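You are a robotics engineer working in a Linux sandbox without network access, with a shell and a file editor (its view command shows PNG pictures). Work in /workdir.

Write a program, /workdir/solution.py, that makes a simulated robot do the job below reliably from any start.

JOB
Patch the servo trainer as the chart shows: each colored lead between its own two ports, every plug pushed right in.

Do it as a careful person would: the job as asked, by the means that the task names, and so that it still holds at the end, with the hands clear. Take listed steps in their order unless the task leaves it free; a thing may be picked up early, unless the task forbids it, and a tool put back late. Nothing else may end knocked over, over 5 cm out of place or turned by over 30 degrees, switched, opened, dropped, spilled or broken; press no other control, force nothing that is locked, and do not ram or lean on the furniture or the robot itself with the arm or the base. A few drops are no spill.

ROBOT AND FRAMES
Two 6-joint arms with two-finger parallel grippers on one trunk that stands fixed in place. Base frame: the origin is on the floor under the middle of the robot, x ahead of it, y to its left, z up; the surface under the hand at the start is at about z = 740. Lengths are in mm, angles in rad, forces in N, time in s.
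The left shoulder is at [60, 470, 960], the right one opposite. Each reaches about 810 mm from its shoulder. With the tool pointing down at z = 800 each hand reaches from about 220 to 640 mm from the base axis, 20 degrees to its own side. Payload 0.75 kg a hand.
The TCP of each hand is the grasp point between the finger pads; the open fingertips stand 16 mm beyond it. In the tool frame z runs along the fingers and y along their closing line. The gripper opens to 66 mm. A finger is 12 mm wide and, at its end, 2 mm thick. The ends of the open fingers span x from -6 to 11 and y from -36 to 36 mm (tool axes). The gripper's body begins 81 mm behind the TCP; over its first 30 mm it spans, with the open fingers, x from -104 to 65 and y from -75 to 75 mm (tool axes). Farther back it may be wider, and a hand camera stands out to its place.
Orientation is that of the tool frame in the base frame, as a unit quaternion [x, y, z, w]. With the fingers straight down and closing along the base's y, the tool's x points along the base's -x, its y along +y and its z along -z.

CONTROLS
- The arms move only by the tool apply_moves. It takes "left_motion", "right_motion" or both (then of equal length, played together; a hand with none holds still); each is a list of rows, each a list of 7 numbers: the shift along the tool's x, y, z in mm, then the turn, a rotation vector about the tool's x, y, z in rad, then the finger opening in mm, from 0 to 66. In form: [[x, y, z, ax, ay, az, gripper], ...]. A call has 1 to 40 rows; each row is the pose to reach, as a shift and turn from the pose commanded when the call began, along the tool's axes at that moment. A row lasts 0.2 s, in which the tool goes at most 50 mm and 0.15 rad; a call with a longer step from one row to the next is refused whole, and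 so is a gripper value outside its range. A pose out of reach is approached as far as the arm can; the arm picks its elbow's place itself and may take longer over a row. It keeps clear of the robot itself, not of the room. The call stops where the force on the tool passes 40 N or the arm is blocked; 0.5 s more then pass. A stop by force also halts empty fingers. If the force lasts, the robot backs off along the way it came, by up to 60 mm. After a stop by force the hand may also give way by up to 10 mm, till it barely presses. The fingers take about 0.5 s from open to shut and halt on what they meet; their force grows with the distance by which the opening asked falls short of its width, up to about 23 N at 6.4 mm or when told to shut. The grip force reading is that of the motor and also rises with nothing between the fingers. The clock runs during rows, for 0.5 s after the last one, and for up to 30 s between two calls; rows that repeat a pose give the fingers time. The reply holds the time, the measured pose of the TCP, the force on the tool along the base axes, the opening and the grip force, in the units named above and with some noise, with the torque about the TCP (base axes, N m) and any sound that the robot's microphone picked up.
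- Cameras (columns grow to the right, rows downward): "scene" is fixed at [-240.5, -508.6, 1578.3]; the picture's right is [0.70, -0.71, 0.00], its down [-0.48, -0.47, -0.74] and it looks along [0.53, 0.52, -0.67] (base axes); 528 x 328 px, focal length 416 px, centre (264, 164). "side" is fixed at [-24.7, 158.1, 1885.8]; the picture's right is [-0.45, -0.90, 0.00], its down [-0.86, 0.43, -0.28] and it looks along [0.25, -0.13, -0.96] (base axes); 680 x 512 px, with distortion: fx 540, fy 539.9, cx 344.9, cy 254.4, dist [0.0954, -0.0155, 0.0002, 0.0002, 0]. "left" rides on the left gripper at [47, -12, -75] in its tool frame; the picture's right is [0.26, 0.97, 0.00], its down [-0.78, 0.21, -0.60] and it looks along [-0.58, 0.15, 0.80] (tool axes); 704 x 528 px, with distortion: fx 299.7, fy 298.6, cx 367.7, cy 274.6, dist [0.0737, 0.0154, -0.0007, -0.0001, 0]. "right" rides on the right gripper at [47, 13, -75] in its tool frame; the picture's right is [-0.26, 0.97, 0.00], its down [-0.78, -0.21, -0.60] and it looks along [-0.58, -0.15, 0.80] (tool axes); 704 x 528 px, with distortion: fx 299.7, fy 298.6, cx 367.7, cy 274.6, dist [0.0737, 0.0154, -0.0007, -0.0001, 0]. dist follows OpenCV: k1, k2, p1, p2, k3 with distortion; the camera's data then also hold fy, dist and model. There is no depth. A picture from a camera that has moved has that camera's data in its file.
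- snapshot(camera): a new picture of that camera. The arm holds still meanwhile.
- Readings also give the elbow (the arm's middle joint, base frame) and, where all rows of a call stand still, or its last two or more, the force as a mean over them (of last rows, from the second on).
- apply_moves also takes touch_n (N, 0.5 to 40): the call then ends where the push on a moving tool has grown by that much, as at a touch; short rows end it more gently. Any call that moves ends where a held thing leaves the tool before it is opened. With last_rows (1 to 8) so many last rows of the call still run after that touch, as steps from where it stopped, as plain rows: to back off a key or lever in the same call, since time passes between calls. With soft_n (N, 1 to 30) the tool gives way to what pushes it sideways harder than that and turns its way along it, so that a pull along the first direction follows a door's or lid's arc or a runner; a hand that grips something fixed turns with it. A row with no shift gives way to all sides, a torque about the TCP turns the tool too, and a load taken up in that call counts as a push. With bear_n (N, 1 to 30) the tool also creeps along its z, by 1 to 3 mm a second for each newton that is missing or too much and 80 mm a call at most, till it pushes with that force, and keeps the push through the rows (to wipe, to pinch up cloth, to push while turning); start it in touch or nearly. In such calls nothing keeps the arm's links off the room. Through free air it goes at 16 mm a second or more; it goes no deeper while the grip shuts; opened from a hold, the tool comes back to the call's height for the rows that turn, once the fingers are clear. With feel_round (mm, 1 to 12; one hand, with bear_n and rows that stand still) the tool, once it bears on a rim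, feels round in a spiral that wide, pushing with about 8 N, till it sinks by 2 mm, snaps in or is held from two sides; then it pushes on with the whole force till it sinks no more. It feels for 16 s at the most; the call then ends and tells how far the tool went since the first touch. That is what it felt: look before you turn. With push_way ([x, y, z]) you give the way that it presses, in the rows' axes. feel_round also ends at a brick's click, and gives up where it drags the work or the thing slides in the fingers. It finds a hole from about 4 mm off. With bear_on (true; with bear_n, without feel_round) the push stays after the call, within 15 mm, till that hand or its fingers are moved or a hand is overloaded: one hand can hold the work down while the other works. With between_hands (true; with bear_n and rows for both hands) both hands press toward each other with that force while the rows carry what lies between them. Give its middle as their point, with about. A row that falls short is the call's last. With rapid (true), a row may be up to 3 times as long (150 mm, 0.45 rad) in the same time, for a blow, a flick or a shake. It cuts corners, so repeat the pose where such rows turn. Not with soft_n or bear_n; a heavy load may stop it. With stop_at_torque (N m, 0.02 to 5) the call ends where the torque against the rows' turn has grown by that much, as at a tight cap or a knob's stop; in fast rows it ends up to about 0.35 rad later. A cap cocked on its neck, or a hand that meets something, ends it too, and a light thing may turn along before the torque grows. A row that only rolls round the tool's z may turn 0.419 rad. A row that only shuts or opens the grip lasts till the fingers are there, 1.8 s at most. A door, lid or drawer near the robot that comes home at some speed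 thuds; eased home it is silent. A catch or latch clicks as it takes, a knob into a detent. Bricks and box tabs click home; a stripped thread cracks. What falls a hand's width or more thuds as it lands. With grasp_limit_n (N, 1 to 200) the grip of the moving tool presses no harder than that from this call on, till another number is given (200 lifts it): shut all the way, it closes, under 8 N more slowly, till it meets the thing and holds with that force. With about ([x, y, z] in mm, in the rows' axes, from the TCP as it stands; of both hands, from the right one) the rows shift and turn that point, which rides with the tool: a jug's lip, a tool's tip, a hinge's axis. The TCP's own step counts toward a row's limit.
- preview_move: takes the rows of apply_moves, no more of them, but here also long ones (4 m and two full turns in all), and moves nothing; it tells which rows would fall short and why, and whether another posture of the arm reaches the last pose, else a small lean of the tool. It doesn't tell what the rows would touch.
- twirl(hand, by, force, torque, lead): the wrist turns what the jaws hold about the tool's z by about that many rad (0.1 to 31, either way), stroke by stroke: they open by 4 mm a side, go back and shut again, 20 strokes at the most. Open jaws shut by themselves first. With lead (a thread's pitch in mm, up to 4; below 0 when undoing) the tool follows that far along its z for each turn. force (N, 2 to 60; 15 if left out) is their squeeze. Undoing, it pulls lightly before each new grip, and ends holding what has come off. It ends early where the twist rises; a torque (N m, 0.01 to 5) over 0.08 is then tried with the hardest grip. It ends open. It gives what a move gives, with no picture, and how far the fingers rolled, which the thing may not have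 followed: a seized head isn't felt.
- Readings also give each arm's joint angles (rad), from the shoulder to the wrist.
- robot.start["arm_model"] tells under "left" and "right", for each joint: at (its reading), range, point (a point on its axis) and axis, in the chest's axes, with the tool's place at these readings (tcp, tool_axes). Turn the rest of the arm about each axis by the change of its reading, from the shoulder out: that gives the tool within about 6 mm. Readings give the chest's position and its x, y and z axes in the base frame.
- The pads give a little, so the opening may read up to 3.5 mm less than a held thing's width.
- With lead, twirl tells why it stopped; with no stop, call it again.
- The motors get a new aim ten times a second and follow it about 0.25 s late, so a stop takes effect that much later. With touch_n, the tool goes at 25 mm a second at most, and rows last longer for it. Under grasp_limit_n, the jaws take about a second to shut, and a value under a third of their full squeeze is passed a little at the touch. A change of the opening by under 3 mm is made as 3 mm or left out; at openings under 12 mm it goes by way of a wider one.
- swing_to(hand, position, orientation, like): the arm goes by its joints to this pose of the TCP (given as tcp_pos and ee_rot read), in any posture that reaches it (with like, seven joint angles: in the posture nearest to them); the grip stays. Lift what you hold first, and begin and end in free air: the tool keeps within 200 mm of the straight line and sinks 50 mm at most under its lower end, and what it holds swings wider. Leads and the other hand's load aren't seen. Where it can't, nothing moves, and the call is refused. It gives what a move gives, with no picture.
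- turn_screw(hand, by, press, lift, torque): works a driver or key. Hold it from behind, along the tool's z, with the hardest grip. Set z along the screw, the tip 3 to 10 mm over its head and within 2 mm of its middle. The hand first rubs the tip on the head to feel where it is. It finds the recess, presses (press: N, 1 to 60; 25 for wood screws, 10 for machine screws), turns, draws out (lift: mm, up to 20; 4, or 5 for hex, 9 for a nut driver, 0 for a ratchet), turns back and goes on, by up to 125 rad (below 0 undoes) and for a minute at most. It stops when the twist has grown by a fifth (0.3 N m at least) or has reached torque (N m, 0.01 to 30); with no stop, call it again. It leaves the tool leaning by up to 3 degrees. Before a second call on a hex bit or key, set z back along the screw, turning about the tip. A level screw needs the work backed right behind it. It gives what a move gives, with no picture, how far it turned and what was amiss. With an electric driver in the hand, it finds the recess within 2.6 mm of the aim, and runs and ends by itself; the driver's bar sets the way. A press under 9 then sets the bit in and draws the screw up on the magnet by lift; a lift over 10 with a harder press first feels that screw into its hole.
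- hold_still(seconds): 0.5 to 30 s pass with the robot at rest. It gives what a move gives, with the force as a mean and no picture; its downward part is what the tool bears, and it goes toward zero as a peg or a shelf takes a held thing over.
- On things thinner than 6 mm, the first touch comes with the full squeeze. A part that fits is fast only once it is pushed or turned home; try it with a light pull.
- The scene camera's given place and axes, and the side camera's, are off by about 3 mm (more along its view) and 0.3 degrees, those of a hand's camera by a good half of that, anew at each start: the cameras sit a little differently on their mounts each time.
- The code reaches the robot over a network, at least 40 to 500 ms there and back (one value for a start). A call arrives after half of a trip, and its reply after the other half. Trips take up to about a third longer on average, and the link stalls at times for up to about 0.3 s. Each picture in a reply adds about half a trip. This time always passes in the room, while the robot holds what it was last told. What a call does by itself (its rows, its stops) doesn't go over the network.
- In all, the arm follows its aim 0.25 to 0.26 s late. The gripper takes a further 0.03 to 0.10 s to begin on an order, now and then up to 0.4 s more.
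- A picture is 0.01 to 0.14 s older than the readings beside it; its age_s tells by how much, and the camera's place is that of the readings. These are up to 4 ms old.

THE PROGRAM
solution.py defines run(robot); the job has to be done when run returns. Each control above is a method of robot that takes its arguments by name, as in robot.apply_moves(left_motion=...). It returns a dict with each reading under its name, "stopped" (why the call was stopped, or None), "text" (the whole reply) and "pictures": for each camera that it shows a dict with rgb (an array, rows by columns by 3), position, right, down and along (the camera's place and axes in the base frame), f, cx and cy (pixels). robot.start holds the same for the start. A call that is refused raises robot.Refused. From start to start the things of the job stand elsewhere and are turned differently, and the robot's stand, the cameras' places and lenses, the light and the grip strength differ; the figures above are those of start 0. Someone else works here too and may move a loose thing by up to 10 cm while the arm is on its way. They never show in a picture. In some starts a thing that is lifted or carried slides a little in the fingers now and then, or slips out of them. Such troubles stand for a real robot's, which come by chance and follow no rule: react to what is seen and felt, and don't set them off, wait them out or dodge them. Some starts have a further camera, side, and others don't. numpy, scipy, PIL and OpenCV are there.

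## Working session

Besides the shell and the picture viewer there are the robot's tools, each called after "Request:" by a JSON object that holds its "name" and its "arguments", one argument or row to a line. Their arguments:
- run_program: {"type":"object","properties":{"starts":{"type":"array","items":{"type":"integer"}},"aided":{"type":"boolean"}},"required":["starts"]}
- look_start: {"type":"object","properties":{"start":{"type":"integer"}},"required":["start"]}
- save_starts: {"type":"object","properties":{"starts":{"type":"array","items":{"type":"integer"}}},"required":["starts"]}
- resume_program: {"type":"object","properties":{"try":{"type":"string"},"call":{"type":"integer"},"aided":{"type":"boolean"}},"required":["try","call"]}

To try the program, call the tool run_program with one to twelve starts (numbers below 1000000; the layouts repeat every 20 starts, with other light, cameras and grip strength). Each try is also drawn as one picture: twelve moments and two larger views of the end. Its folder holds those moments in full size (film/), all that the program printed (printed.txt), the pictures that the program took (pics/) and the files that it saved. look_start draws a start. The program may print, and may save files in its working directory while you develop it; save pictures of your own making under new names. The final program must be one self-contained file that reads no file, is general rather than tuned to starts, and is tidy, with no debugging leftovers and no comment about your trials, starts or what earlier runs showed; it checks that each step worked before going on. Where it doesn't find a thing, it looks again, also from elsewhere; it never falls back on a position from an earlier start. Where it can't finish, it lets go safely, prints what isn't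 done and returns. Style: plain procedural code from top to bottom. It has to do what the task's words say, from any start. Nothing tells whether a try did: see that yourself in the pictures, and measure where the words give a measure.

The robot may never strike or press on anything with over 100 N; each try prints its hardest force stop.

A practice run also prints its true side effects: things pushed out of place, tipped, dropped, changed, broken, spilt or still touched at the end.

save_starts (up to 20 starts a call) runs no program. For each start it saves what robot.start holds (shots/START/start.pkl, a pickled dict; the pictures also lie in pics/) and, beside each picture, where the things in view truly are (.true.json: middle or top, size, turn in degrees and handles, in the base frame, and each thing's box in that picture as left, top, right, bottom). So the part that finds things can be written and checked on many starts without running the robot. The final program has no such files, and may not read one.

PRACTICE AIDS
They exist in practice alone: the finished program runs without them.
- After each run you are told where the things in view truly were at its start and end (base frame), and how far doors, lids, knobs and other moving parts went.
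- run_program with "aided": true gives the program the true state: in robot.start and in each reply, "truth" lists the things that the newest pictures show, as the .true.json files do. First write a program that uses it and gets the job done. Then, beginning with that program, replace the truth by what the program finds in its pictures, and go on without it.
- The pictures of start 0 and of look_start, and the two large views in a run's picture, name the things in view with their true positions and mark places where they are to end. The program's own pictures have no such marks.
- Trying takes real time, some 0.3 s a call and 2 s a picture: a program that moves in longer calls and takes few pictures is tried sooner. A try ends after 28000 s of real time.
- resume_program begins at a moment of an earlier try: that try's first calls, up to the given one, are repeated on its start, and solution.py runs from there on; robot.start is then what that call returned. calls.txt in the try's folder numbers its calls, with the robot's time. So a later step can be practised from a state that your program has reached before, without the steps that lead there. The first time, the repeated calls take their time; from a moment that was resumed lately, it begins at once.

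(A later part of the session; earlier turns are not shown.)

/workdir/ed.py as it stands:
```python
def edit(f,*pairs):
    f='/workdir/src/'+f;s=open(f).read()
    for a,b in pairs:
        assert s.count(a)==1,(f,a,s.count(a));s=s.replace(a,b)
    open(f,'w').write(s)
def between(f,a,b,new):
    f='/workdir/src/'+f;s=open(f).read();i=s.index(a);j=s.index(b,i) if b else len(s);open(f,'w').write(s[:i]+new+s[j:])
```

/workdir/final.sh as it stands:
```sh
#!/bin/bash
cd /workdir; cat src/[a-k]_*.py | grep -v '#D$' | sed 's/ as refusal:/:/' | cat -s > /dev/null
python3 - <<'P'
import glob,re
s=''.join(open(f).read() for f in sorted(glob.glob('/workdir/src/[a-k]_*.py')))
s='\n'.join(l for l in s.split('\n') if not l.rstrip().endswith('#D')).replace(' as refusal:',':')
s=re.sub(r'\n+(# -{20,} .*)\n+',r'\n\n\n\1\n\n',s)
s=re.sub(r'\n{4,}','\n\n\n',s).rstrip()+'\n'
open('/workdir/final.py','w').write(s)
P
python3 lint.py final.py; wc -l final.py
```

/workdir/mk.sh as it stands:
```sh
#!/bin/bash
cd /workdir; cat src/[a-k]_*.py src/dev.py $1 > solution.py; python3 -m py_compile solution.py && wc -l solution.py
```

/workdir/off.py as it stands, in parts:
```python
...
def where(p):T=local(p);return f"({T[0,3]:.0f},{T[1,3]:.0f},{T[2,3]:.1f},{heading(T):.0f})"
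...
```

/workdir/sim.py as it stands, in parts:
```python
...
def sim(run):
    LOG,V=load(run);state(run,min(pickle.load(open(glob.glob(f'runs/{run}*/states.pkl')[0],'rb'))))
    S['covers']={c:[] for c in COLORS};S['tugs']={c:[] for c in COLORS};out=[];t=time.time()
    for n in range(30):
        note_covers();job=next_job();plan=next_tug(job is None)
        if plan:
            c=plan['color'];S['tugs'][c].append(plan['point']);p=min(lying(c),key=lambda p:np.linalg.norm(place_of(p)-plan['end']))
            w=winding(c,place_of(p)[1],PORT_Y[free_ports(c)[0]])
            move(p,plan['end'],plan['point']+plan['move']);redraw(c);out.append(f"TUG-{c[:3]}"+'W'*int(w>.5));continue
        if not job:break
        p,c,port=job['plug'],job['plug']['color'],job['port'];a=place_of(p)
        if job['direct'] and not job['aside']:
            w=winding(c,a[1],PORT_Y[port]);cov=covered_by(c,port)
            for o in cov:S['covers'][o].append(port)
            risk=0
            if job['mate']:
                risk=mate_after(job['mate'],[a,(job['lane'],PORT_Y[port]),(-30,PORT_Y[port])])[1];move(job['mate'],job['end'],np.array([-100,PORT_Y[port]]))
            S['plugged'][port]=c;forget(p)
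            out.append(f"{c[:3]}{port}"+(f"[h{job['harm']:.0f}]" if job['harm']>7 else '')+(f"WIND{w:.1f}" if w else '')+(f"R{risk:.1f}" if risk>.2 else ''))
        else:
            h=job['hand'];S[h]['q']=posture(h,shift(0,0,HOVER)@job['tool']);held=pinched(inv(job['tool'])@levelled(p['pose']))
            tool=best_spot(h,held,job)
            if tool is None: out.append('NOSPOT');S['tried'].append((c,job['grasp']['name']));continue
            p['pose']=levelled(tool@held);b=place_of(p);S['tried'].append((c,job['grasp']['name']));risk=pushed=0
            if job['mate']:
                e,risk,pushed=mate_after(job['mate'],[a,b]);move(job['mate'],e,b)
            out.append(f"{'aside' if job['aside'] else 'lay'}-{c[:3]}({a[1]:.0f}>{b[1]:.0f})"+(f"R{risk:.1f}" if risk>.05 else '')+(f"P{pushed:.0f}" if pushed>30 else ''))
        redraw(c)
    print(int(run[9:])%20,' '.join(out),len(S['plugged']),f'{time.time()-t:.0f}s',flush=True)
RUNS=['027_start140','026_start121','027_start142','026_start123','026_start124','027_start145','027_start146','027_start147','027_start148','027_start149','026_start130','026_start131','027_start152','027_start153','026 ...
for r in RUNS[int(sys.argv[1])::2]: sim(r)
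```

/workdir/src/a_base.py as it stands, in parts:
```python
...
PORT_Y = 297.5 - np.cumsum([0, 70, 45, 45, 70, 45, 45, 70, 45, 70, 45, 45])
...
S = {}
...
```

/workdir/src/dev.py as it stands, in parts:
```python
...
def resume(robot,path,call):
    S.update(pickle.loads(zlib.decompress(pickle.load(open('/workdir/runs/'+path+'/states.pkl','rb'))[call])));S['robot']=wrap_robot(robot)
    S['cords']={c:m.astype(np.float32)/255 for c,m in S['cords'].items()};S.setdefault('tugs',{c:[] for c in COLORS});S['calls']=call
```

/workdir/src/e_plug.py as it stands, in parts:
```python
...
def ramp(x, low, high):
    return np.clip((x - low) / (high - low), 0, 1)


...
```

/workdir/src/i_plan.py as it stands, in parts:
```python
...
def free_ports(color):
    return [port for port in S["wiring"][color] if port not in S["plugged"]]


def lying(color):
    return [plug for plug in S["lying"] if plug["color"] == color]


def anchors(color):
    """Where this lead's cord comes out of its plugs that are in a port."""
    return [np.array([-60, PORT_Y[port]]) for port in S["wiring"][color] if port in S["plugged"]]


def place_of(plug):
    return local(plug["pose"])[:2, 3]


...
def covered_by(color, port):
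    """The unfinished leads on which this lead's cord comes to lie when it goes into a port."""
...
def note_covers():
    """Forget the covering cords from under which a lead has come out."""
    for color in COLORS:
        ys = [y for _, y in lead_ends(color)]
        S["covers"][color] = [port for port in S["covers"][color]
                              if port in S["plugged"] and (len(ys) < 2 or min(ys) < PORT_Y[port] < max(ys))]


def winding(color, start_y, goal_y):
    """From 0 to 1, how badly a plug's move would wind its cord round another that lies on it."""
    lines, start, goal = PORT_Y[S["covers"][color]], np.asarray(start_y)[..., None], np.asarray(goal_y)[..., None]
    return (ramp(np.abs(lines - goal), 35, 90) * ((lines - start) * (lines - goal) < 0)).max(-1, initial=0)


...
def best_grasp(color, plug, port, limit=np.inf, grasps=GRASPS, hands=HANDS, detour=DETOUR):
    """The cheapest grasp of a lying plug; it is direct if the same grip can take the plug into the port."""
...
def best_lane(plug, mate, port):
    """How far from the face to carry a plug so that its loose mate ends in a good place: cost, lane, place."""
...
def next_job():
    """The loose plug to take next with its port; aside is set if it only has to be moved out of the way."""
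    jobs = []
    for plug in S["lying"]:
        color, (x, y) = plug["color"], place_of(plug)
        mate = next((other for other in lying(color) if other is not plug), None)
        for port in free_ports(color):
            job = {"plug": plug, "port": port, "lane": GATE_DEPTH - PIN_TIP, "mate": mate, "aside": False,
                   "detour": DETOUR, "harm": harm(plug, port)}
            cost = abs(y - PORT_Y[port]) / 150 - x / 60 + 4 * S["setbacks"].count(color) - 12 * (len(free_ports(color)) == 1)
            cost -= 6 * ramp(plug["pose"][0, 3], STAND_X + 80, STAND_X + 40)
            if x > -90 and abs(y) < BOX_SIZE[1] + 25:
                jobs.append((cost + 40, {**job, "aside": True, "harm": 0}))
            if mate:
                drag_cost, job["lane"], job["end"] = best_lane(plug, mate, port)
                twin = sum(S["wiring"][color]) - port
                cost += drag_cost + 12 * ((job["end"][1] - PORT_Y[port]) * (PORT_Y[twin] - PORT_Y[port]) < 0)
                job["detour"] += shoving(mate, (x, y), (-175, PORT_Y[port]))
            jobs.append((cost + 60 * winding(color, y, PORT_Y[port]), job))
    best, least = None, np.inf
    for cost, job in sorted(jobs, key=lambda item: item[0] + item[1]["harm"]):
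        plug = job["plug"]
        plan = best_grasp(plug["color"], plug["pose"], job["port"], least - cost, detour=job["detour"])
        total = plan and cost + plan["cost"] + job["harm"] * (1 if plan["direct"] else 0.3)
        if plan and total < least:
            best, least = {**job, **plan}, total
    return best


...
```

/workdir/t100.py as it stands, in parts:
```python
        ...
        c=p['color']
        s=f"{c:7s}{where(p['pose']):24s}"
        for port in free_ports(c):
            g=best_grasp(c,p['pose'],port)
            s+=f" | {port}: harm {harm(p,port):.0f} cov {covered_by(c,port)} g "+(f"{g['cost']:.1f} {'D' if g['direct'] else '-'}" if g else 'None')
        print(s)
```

```bash
cd /workdir; cat > e22.py <<'E'
from ed import edit, between
between('i_plan.py','def harm(plug, port):','def next_job():','''def cover_harm(color, port):
    """What it does to other leads that this cord comes to lie on them beyond their own ports."""
    total = 0.0
    for other in covered_by(color, port):
        own = PORT_Y[list(S["wiring"][other])]
        outside = max(own.min() - PORT_Y[port], PORT_Y[port] - own.max())
        drawn_through = outside > 225 and not anchors(other)
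        total += (8 if drawn_through else 45) * ramp(outside, 20, 90)
    return total


def harm(plug, port):
    """What filling this port now does to other plugs: it may shut them in, or lie on a cord that they must leave."""
    total = sum(cover_harm(plug["color"], free) * (1 if free == port else 0.3) for free in free_ports(plug["color"]))
    for other in S["lying"]:
        x, y = place_of(other) - [0, PORT_Y[port]]
        if other is not plug and abs(y) < 55:
            total += 50 if x > -90 else 4 if x > -150 else 0
    return total


''')
E
python3 e22.py; (OMP_NUM_THREADS=1 python3 sim.py 0 > o1.txt 2>&1 & OMP_NUM_THREADS=1 python3 sim.py 1 > o2.txt 2>&1; wait); cat o1.txt o2.txt | sort -n
```

```text
0 blu6 blu7[h16] red1[h30] lay-yel(-192>40) yel4[h16] red0[h49] aside-gre(129>120) yel3 bla8WIND0.2 bla9 gre10 gre5WIND0.2 ora11 TUG-oraW ora2 12 10s
1 gre10[h8] gre5 blu6 blu7 lay-bla(191>-160) bla9 bla8 lay-ora(362>240) ora2 ora11[h8] red1 red0 lay-yel(-137>80) yel3 yel4 12 5s
2 gre5 gre10[h8] blu6 blu7 ora11[h10] ora2[h8] red0 red1 yel3 yel4 lay-bla(1>-200) bla9 bla8 12 3s
3 blu6 blu7 gre10 gre5 ora11[h10] ora2[h8] red1 red0 lay-bla(146>80) bla9 bla8 lay-yel(-92>120) yel3 yel4 12 5s
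4 gre5 gre10[h8] lay-bla(90>-120) yel3 yel4 blu6 blu7 bla9 bla8 ora11 lay-ora(339>240) ora2 red1 red0 12 6s
5 blu6 blu7 gre5 yel3 gre10 yel4 ora11 ora2[h8] bla9 bla8 lay-red(342>320) red0 red1 12 5s
6 TUG-ora blu6 blu7 gre5 gre10[h12] ora2[h10] ora11[h8] red1 red0 lay-yel(-173>80) yel3 yel4 lay-bla(148>-120) bla9 bla8 12 4s
7 bla8 gre5 lay-blu(-106>-40) blu6 blu7 ora11[h12] ora2 lay-yel(-205>-40) bla9[h8] gre10[h8] yel3 yel4 lay-red(308>280) red0 red1 12 6s
8 gre10[h8] gre5 blu6 blu7 ora11[h10] lay-yel(-182>40) yel4 lay-bla(169>-120) ora2 red1 red0 yel3[h12] bla9 bla8 12 4s
9 blu6 blu7 lay-gre(-267>-240) gre5 gre10[h8] ora11[h10] ora2[h8] red1[h8] lay-yel(-169>80) yel3[h8] yel4 lay-bla(106>-120) red0 bla9 bla8 12 5s
10 blu6 gre5[h14] yel3 yel4 ora11 ora2[h8] red1 red0 aside-gre(-147>-360) blu7 gre10 lay-bla(88>80) bla9 bla8 12 4s
11 blu6 blu7 lay-bla(124>0) bla9 bla8 red0[h9] gre10[h8] gre5 red1[h16] ora11[h8] ora2WIND0.2 lay-yel(-120>120) yel3 yel4 12 4s
12 blu6 blu7 gre5 lay-bla(200>-80) bla9 bla8 lay-yel(-122>40) yel3 yel4 ora2 TUG-ora ora11 gre10 red0 red1 12 9s
13 TUG-ora blu6 blu7 lay-bla(52>-80) bla9 bla8 gre5 gre10[h8] ora2 ora11[h8] red1 red0 yel3 yel4 12 5s
14 gre5 gre10[h8] yel3 yel4 blu6 blu7 ora11 ora2[h8] red1 red0 bla9 bla8 12 5s
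15 blu6 blu7 gre5 gre10[h12] lay-bla(114>-160) bla9 bla8 yel3 yel4 ora11 ora2 red0 red1 12 5s
16 TUG-gre gre5 gre10 blu6 blu7 ora11[h10] ora2[h12] red0 red1 lay-bla(128>-120) bla9 bla8 yel3 yel4 12 3s
17 blu6 blu7 gre10[h8] lay-bla(59>-80) bla9 bla8 gre5 ora11[h13] ora2[h16] red0 red1WIND0.2 lay-yel(-167>80) yel3 yel4 12 3s
18 blu6 blu7 gre5 yel3 yel4 lay-bla(79>40) bla8 ora2 red0 red1 aside-gre(-314>-280) ora11 gre10 bla9 12 5s
19 blu7 blu6 gre5 ora11[h10] ora2[h8] gre10[h8] red1 red0 lay-yel(-165>80) yel3 yel4 lay-bla(136>80) bla9 bla8 12 3s
```

```bash
cd /workdir; grep -n "def ramp" -A4 src/*.py; cat > e23.py <<'E'
from ed import edit, between
edit('i_plan.py',('''        if other is not plug and abs(y) < 55:
            total += 50 if x > -90 else 4 if x > -150 else 0
''','''        if other is not plug:
            total += (50 if x > -90 else 4 if x > -150 else 0) * ramp(abs(y), 65, 40)
'''))
E
python3 e23.py; (OMP_NUM_THREADS=1 python3 sim.py 0 > o1.txt 2>&1 & OMP_NUM_THREADS=1 python3 sim.py 1 > o2.txt 2>&1; wait); cat o1.txt o2.txt | sort -n
```

```text
src/e_plug.py:13:def ramp(x, low, high):
src/e_plug.py-14-    return np.clip((x - low) / (high - low), 0, 1)
src/e_plug.py-15-
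src/e_plug.py-16-
src/e_plug.py-17-def color_masks(relative):
0 blu6 blu7[h16] red1[h30] lay-yel(-192>40) red0[h49] yel4[h23] aside-gre(129>120) yel3 bla8WIND0.2 bla9 gre10 gre5WIND0.2 ora11 TUG-oraW ora2 12 8s
1 gre10[h8] gre5 blu6 blu7 lay-bla(191>-160) bla9 bla8 lay-ora(362>240) ora2 ora11[h8] red1 red0 lay-yel(-137>80) yel3 yel4 12 4s
2 gre5 blu6 blu7 ora11[h10] ora2[h8] gre10[h8] red0 red1 yel3 yel4 lay-bla(1>-200) bla9 bla8 12 2s
3 blu6 blu7 gre10 gre5 ora11[h10] ora2[h8] red1 red0 lay-bla(146>80) bla9 bla8 lay-yel(-92>120) yel3 yel4 12 4s
4 gre5 gre10[h8] lay-bla(90>-120) yel3 yel4 blu6 blu7 bla9 bla8 ora11 lay-ora(339>240) ora2 red1 red0 12 5s
5 blu6 blu7 gre5 yel3 gre10 yel4 ora11 ora2[h8] bla9 bla8 lay-red(342>320) red0 red1 12 5s
6 TUG-ora blu6 blu7 gre10[h10] gre5 ora2[h10] ora11[h8] red1 red0 lay-yel(-173>80) yel3 yel4 lay-bla(148>-120) bla9 bla8 12 3s
7 bla8 gre5 ora11[h10] ora2 lay-blu(-106>-40) blu7 blu6 lay-yel(-205>-40) bla9[h8] gre10[h9] yel3 yel4 lay-red(308>280) red1 red0 12 6s
8 gre10[h8] gre5 blu6 blu7 ora11[h10] lay-yel(-182>40) yel4 lay-bla(169>-120) ora2 red1 red0 yel3[h12] bla9 bla8 12 3s
9 blu6 blu7 lay-gre(-267>-240) gre5 gre10[h9] ora11[h10] ora2[h8] red1[h8] lay-yel(-169>80) yel3[h8] yel4 lay-bla(106>-120) red0 bla9 bla8 12 4s
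10 blu6 blu7[h20] gre5 yel3 yel4 ora11 gre10 ora2[h8] red1 red0 lay-bla(88>80) bla9 bla8 12 4s
11 blu6 blu7 lay-bla(124>0) bla9 bla8 red0[h9] gre10[h8] gre5 red1[h17] ora11[h8] ora2WIND0.2 lay-yel(-120>120) yel3 yel4 12 4s
12 blu6 blu7 gre5 lay-bla(200>-80) bla9 bla8 lay-yel(-122>40) yel3 yel4 gre10[h22] ora2 TUG-ora ora11 red0 red1 12 10s
13 TUG-ora blu6 blu7 lay-bla(52>-80) bla9 bla8 gre5 gre10[h8] ora2 ora11[h8] red1 red0 yel3 yel4 12 5s
14 gre5 gre10[h17] yel3 yel4 blu6 blu7 ora11 ora2[h8] red1 red0 bla9 bla8 12 5s
15 blu6 blu7 gre5 gre10[h12] lay-bla(114>-160) bla9 bla8 yel3 yel4 ora11 ora2 red0 red1 12 5s
16 TUG-gre gre5 gre10 blu6 blu7 ora11[h10] ora2[h10] red0 red1 lay-bla(128>-120) bla9 bla8 yel3 yel4 12 3s
17 blu6 blu7 gre10[h8] lay-bla(59>-80) bla9 bla8 gre5 ora11[h13] ora2[h16] red0 red1WIND0.2 lay-yel(-167>80) yel3 yel4 12 3s
18 blu6 blu7 gre5 yel3 yel4 lay-bla(79>40) bla8 ora2 red0 red1 aside-gre(-314>-280) ora11 gre10 bla9 12 5s
19 blu7 blu6 gre5 ora11[h10] ora2[h8] gre10[h8] red1 red0 lay-yel(-165>80) yel3 yel4 lay-bla(136>80) bla9 bla8 12 4s
```

```bash
cd /workdir; cat > t101.py <<'E'
src=open('sim.py').read().split("RUNS=")[0]
src=src.replace("note_covers();job=next_job()","note_covers();dbg(n);job=next_job()")
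exec(src)
def dbg(n):
    if n not in STEPS: return
    print('step',n,S['plugged'],S['covers'])
    for p in S['lying']:
        c=p['color']
        s=f"{c:7s}{where(p['pose']):24s}"
        mate=next((o for o in lying(c) if o is not p),None)
        for port in free_ports(c):
            g=best_grasp(c,p['pose'],port)
            s+=f" | {port}: harm {harm(p,port):.0f} cov {[x[:3] for x in covered_by(c,port)]} g "+(f"{g['cost']:.1f} {'D' if g['direct'] else '-'}" if g else 'None')+f" w{winding(c,place_of(p)[1],PORT_Y[port]):.1f}"+(f" drag {best_lane(p,mate,port)[0]:.1f}" if mate else '')
        print(s)
RUNS=['027_start140','026_start121','027_start142','026_start123','026_start124','027_start145','027_start146','027_start147','027_start148','027_start149','026_start130','026_start131','027_start152','027_start153','026_start134','027_start155','027_start136','027_start157','026_start138','026_start139']
STEPS=[int(a) for a in sys.argv[2:]]
sim(RUNS[int(sys.argv[1])])
E
OMP_NUM_THREADS=1 python3 t101.py 0 2 4; grep -E "JOB|TUG" runs/027_start140*/log.txt
```

```text
step 2 {6: 'blue', 7: 'blue'} {'red': [], 'orange': [6, 7], 'yellow': [], 'green': [6, 7], 'blue': [], 'black': [7]}
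red    (-235,444,7.0,86)        | 0: harm 54 cov ['ora'] g 14.4 - w0.0 drag -0.2 | 1: harm 30 cov ['ora'] g 14.4 - w0.0 drag 6.7
red    (-250,156,7.0,-94)       | 0: harm 54 cov ['ora'] g 8.8 D w0.0 drag -0.2 | 1: harm 30 cov ['ora'] g 8.8 D w0.0 drag 1.4
orange (-100,-368,6.9,-90)      | 2: harm 44 cov [] g 10.0 - w1.0 drag -0.2 | 11: harm 69 cov ['yel', 'gre', 'bla'] g 1.0 D w0.0 drag 5.4
orange (-96,338,7.0,90)         | 2: harm 44 cov [] g 0.7 D w0.0 drag 6.1 | 11: harm 69 cov ['yel', 'gre', 'bla'] g 10.0 - w1.0 drag 2.3
yellow (-83,-474,7.0,-94)       | 3: harm 55 cov ['ora'] g 10.0 - w0.0 drag 20.2 | 4: harm 23 cov ['ora', 'gre'] g 10.0 - w0.0 drag 25.0
yellow (-60,-192,7.0,86)        | 3: harm 55 cov ['ora'] g 16.6 - w0.0 drag 5.8 | 4: harm 23 cov ['ora', 'gre'] g 16.6 - w0.0 drag 6.5
green  (-38,-371,7.0,-83)       | 5: harm 52 cov ['ora', 'bla'] g 8.6 D w1.0 drag 11.9 | 10: harm 46 cov ['ora', 'yel', 'bla'] g 3.7 D w0.0 drag 11.2
green  (-72,129,7.0,93)         | 5: harm 52 cov ['ora', 'bla'] g 1.6 D w0.0 drag 15.0 | 10: harm 46 cov ['ora', 'yel', 'bla'] g 11.6 - w1.0 drag 0.7
black  (-196,127,7.0,-96)       | 8: harm 24 cov ['ora', 'gre'] g 5.1 D w0.2 drag -0.2 | 9: harm 58 cov ['ora', 'yel', 'gre'] g 10.0 - w1.0 drag 1.5
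black  (-33,-649,7.0,89)        | 8: harm 24 cov ['ora', 'gre'] g None w0.0 drag 8.0 | 9: harm 58 cov ['ora', 'yel', 'gre'] g None w0.0 drag -0.2
step 4 {6: 'blue', 7: 'blue', 1: 'red'} {'red': [], 'orange': [6, 7, 1], 'yellow': [], 'green': [6, 7], 'blue': [], 'black': [7]}
red    (-226,420,7.0,123)       | 0: harm 49 cov ['ora'] g 2.0 D w0.0
orange (-100,-368,6.9,-90)      | 2: harm 42 cov [] g 10.0 - w1.0 drag -0.2 | 11: harm 61 cov ['gre', 'bla'] g 1.0 D w0.0 drag 5.4
orange (-96,338,7.0,90)         | 2: harm 42 cov [] g 0.7 D w0.2 drag 4.8 | 11: harm 61 cov ['gre', 'bla'] g 10.0 - w1.0 drag 0.3
yellow (-115,-225,7.0,-74)      | 3: harm 55 cov ['ora'] g 9.9 D w0.0 drag 17.7 | 4: harm 23 cov ['ora', 'gre'] g 9.6 D w0.0 drag 12.9
yellow (-190,40,8.0,90)         | 3: harm 55 cov ['ora'] g 0.1 D w0.0 drag 1.4 | 4: harm 23 cov ['ora', 'gre'] g 0.1 D w0.0 drag 4.0
green  (-38,-371,7.0,-83)       | 5: harm 66 cov ['ora', 'yel', 'bla'] g 8.6 D w1.0 drag 11.9 | 10: harm 38 cov ['ora', 'bla'] g 3.7 D w0.0 drag 11.2
green  (-72,129,7.0,93)         | 5: harm 66 cov ['ora', 'yel', 'bla'] g 1.6 D w0.0 drag 15.0 | 10: harm 38 cov ['ora', 'bla'] g 11.6 - w1.0 drag 0.7
black  (-196,127,7.0,-96)       | 8: harm 47 cov ['ora', 'yel', 'gre'] g 5.1 D w0.2 drag 3.0 | 9: harm 26 cov ['ora', 'yel', 'gre'] g 10.0 - w1.0 drag 1.8
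black  (-33,-649,7.0,89)        | 8: harm 47 cov ['ora', 'yel', 'gre'] g None w0.0 drag 8.0 | 9: harm 26 cov ['ora', 'yel', 'gre'] g None w0.0 drag -0.1
0 blu6 blu7[h16] red1[h30] lay-yel(-192>40) red0[h49] yel4[h23] aside-gre(129>120) yel3 bla8WIND0.2 bla9 gre10 gre5WIND0.2 ora11 TUG-oraW ora2 12 10s
[71 v29] JOB green (-72,129,7.0,93) -> 5 left (-3, 25, -10, 0) 1.6 True False -107.0
[120 v33] JOB green (-35,-363,6.9,-85) -> 10 right (-3, 15, 10, 0) 3.6 True False -107.0
[192 v39] JOB orange (-96,338,7.1,90) -> 2 left (-3, 25, 0, 0) 0.7 True False -107.0
[245 v43] JOB orange (-98,-361,7.0,-92) -> 11 right (-3, 25, 0, 0) 1.0 True False -107.0
[294 v47] JOB blue (-180,-98,7.0,96) -> 6 right (-3, 25, 0, 0) 3.6 True False -107.0
[339 v51] JOB blue (-191,-207,6.9,-116) -> 7 right (-3, 25, -10, 0) 4.0 True False -107.0
[384 v55] JOB red (-250,156,7.1,-94) -> 1 left (-3, 5, -10, 0) 8.6 True False -107.0
[462 v62] JOB red (-216,399,7.0,119) -> 0 left (-3, 25, 0, 0) 2.1 True False -107.0
[510 v66] JOB yellow (-80,-188,7.1,90) -> 3 right (-3, 25, 0, 180) 10.8 False False -157.0
[530 v68] JOB yellow (-89,-344,7.0,-73) -> 3 right (-3, 25, 0, 0) 10.0 False False -107.0
[550 v71] JOB yellow (-184,-204,7.0,-94) -> 4 left (-3, 25, 10, 0) 3.3 True False -107.0
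[596 v75] JOB yellow (-226,116,7.0,118) -> 3 left (-3, 25, 10, 0) 2.6 True False -107.0
[608 v77] JOB yellow (-225,114,7.0,126) -> 3 left (-3, 15, 10, 0) 4.8 True False -107.0
[678 v83] JOB black (-196,132,7.2,-94) -> 9 left (-3, 25, 0, 180) 10.1 False False -157.0
[698 v85] JOB black (-199,-128,7.0,-154) -> 9 right (-3, 25, 0, 0) 0.2 True False -107.0
[746 v89] JOB black (-148,-52,7.0,108) -> 8 right (-3, 25, 0, 0) 1.4 True False -107.0
```

```bash
cd /workdir; sed -i 's/jobs.append((cost + 40, {\*\*job, "aside"/jobs.append((cost + 32, {**job, "aside"/' src/i_plan.py; (OMP_NUM_THREADS=1 python3 sim.py 0 > o1.txt 2>&1 & OMP_NUM_THREADS=1 python3 sim.py 1 > o2.txt 2>&1; wait); cat o1.txt o2.txt | sort -n
```

```text
0 blu6 blu7[h16] aside-gre(129>80) ora2[h21] red1 red0 lay-yel(-192>-0) yel3 yel4[h20] bla8WIND0.2 bla9 gre10 ora11 gre5WIND0.2 12 8s
1 gre10[h8] gre5 blu6 blu7 lay-bla(191>-160) bla9 bla8 lay-ora(362>240) ora2 ora11[h8] red1 red0 lay-yel(-137>80) yel3 yel4 12 4s
2 gre5 blu6 blu7 ora11[h10] ora2[h8] gre10[h8] red0 red1 yel3 yel4 lay-bla(1>-200) bla9 bla8 12 2s
3 blu6 blu7 gre10 gre5 ora11[h10] ora2[h8] red1 red0 lay-bla(146>80) bla9 bla8 lay-yel(-92>120) yel3 yel4 12 4s
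4 gre5 gre10[h8] lay-bla(90>-120) yel3 yel4 blu6 blu7 bla9 bla8 ora11 lay-ora(339>240) ora2 red1 red0 12 5s
5 blu6 blu7 gre5 yel3 gre10 yel4 ora11 ora2[h8] bla9 bla8 lay-red(342>320) red0 red1 12 4s
6 TUG-ora blu6 blu7 gre10[h10] gre5 ora2[h10] ora11[h8] red1 red0 lay-yel(-173>80) yel3 yel4 lay-bla(148>-120) bla9 bla8 12 3s
7 bla8 gre5 ora11[h10] ora2 lay-blu(-106>-40) blu7 blu6 lay-yel(-205>-40) bla9[h8] gre10[h9] yel3 yel4 lay-red(308>280) red1 red0 12 6s
8 gre10[h8] gre5 blu6 blu7 ora11[h10] lay-yel(-182>40) yel4 lay-bla(169>-120) ora2 red1 red0 yel3[h12] bla9 bla8 12 3s
9 blu6 blu7 lay-gre(-267>-240) gre5 gre10[h9] ora11[h10] ora2[h8] red1[h8] lay-yel(-169>80) yel3[h8] yel4 lay-bla(106>-120) red0 bla9 bla8 12 4s
10 blu6 blu7[h20] gre5 yel3 yel4 ora11 gre10 ora2[h8] red1 red0 lay-bla(88>80) bla9 bla8 12 4s
11 blu6 blu7 lay-bla(124>0) bla9 bla8 red0[h9] gre10[h8] gre5 red1[h17] ora11[h8] ora2WIND0.2 lay-yel(-120>120) yel3 yel4 12 4s
12 blu6 blu7 gre5 lay-bla(200>-80) bla9 bla8 lay-yel(-122>40) yel3 yel4 gre10[h22] ora2 TUG-ora ora11 red0 red1 12 10s
13 TUG-ora blu6 blu7 lay-bla(52>-80) bla9 bla8 gre5 gre10[h8] ora2 ora11[h8] red1 red0 yel3 yel4 12 5s
14 gre5 gre10[h17] yel3 yel4 blu6 blu7 ora11 ora2[h8] red1 red0 bla9 bla8 12 4s
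15 blu6 blu7 gre5 gre10[h12] lay-bla(114>-160) bla9 bla8 yel3 yel4 ora11 ora2 red0 red1 12 5s
16 TUG-gre gre5 gre10 blu6 blu7 ora11[h10] ora2[h10] red0 red1 lay-bla(128>-120) bla9 bla8 yel3 yel4 12 3s
17 blu6 blu7 gre10[h8] lay-bla(59>-80) bla9 bla8 gre5 ora11[h13] ora2[h16] red0 red1WIND0.2 lay-yel(-167>80) yel3 yel4 12 3s
18 blu6 blu7 gre5 yel3 yel4 aside-gre(-314>-280) ora11 gre10 ora2[h8] red0 red1 lay-bla(79>80) bla9 bla8 12 4s
19 blu7 blu6 gre5 ora11[h10] ora2[h8] gre10[h8] red1 red0 lay-yel(-165>80) yel3 yel4 lay-bla(136>80) bla9 bla8 12 3s
```

```bash
cd /workdir; sed -i "s/S.setdefault('tugs',{c:\[\] for c in COLORS});/S.setdefault('tugs',{c:[] for c in COLORS});S.setdefault('covers',{c:[] for c in COLORS});/" src/dev.py; ./mk.sh; ./final.sh; cp -r src old/src_028; df -h /workdir | tail -1
```

```text
2089 solution.py
unused globals []
long lines []
1996 final.py
/dev/vda        252G  9.2G   72G  12% /
```

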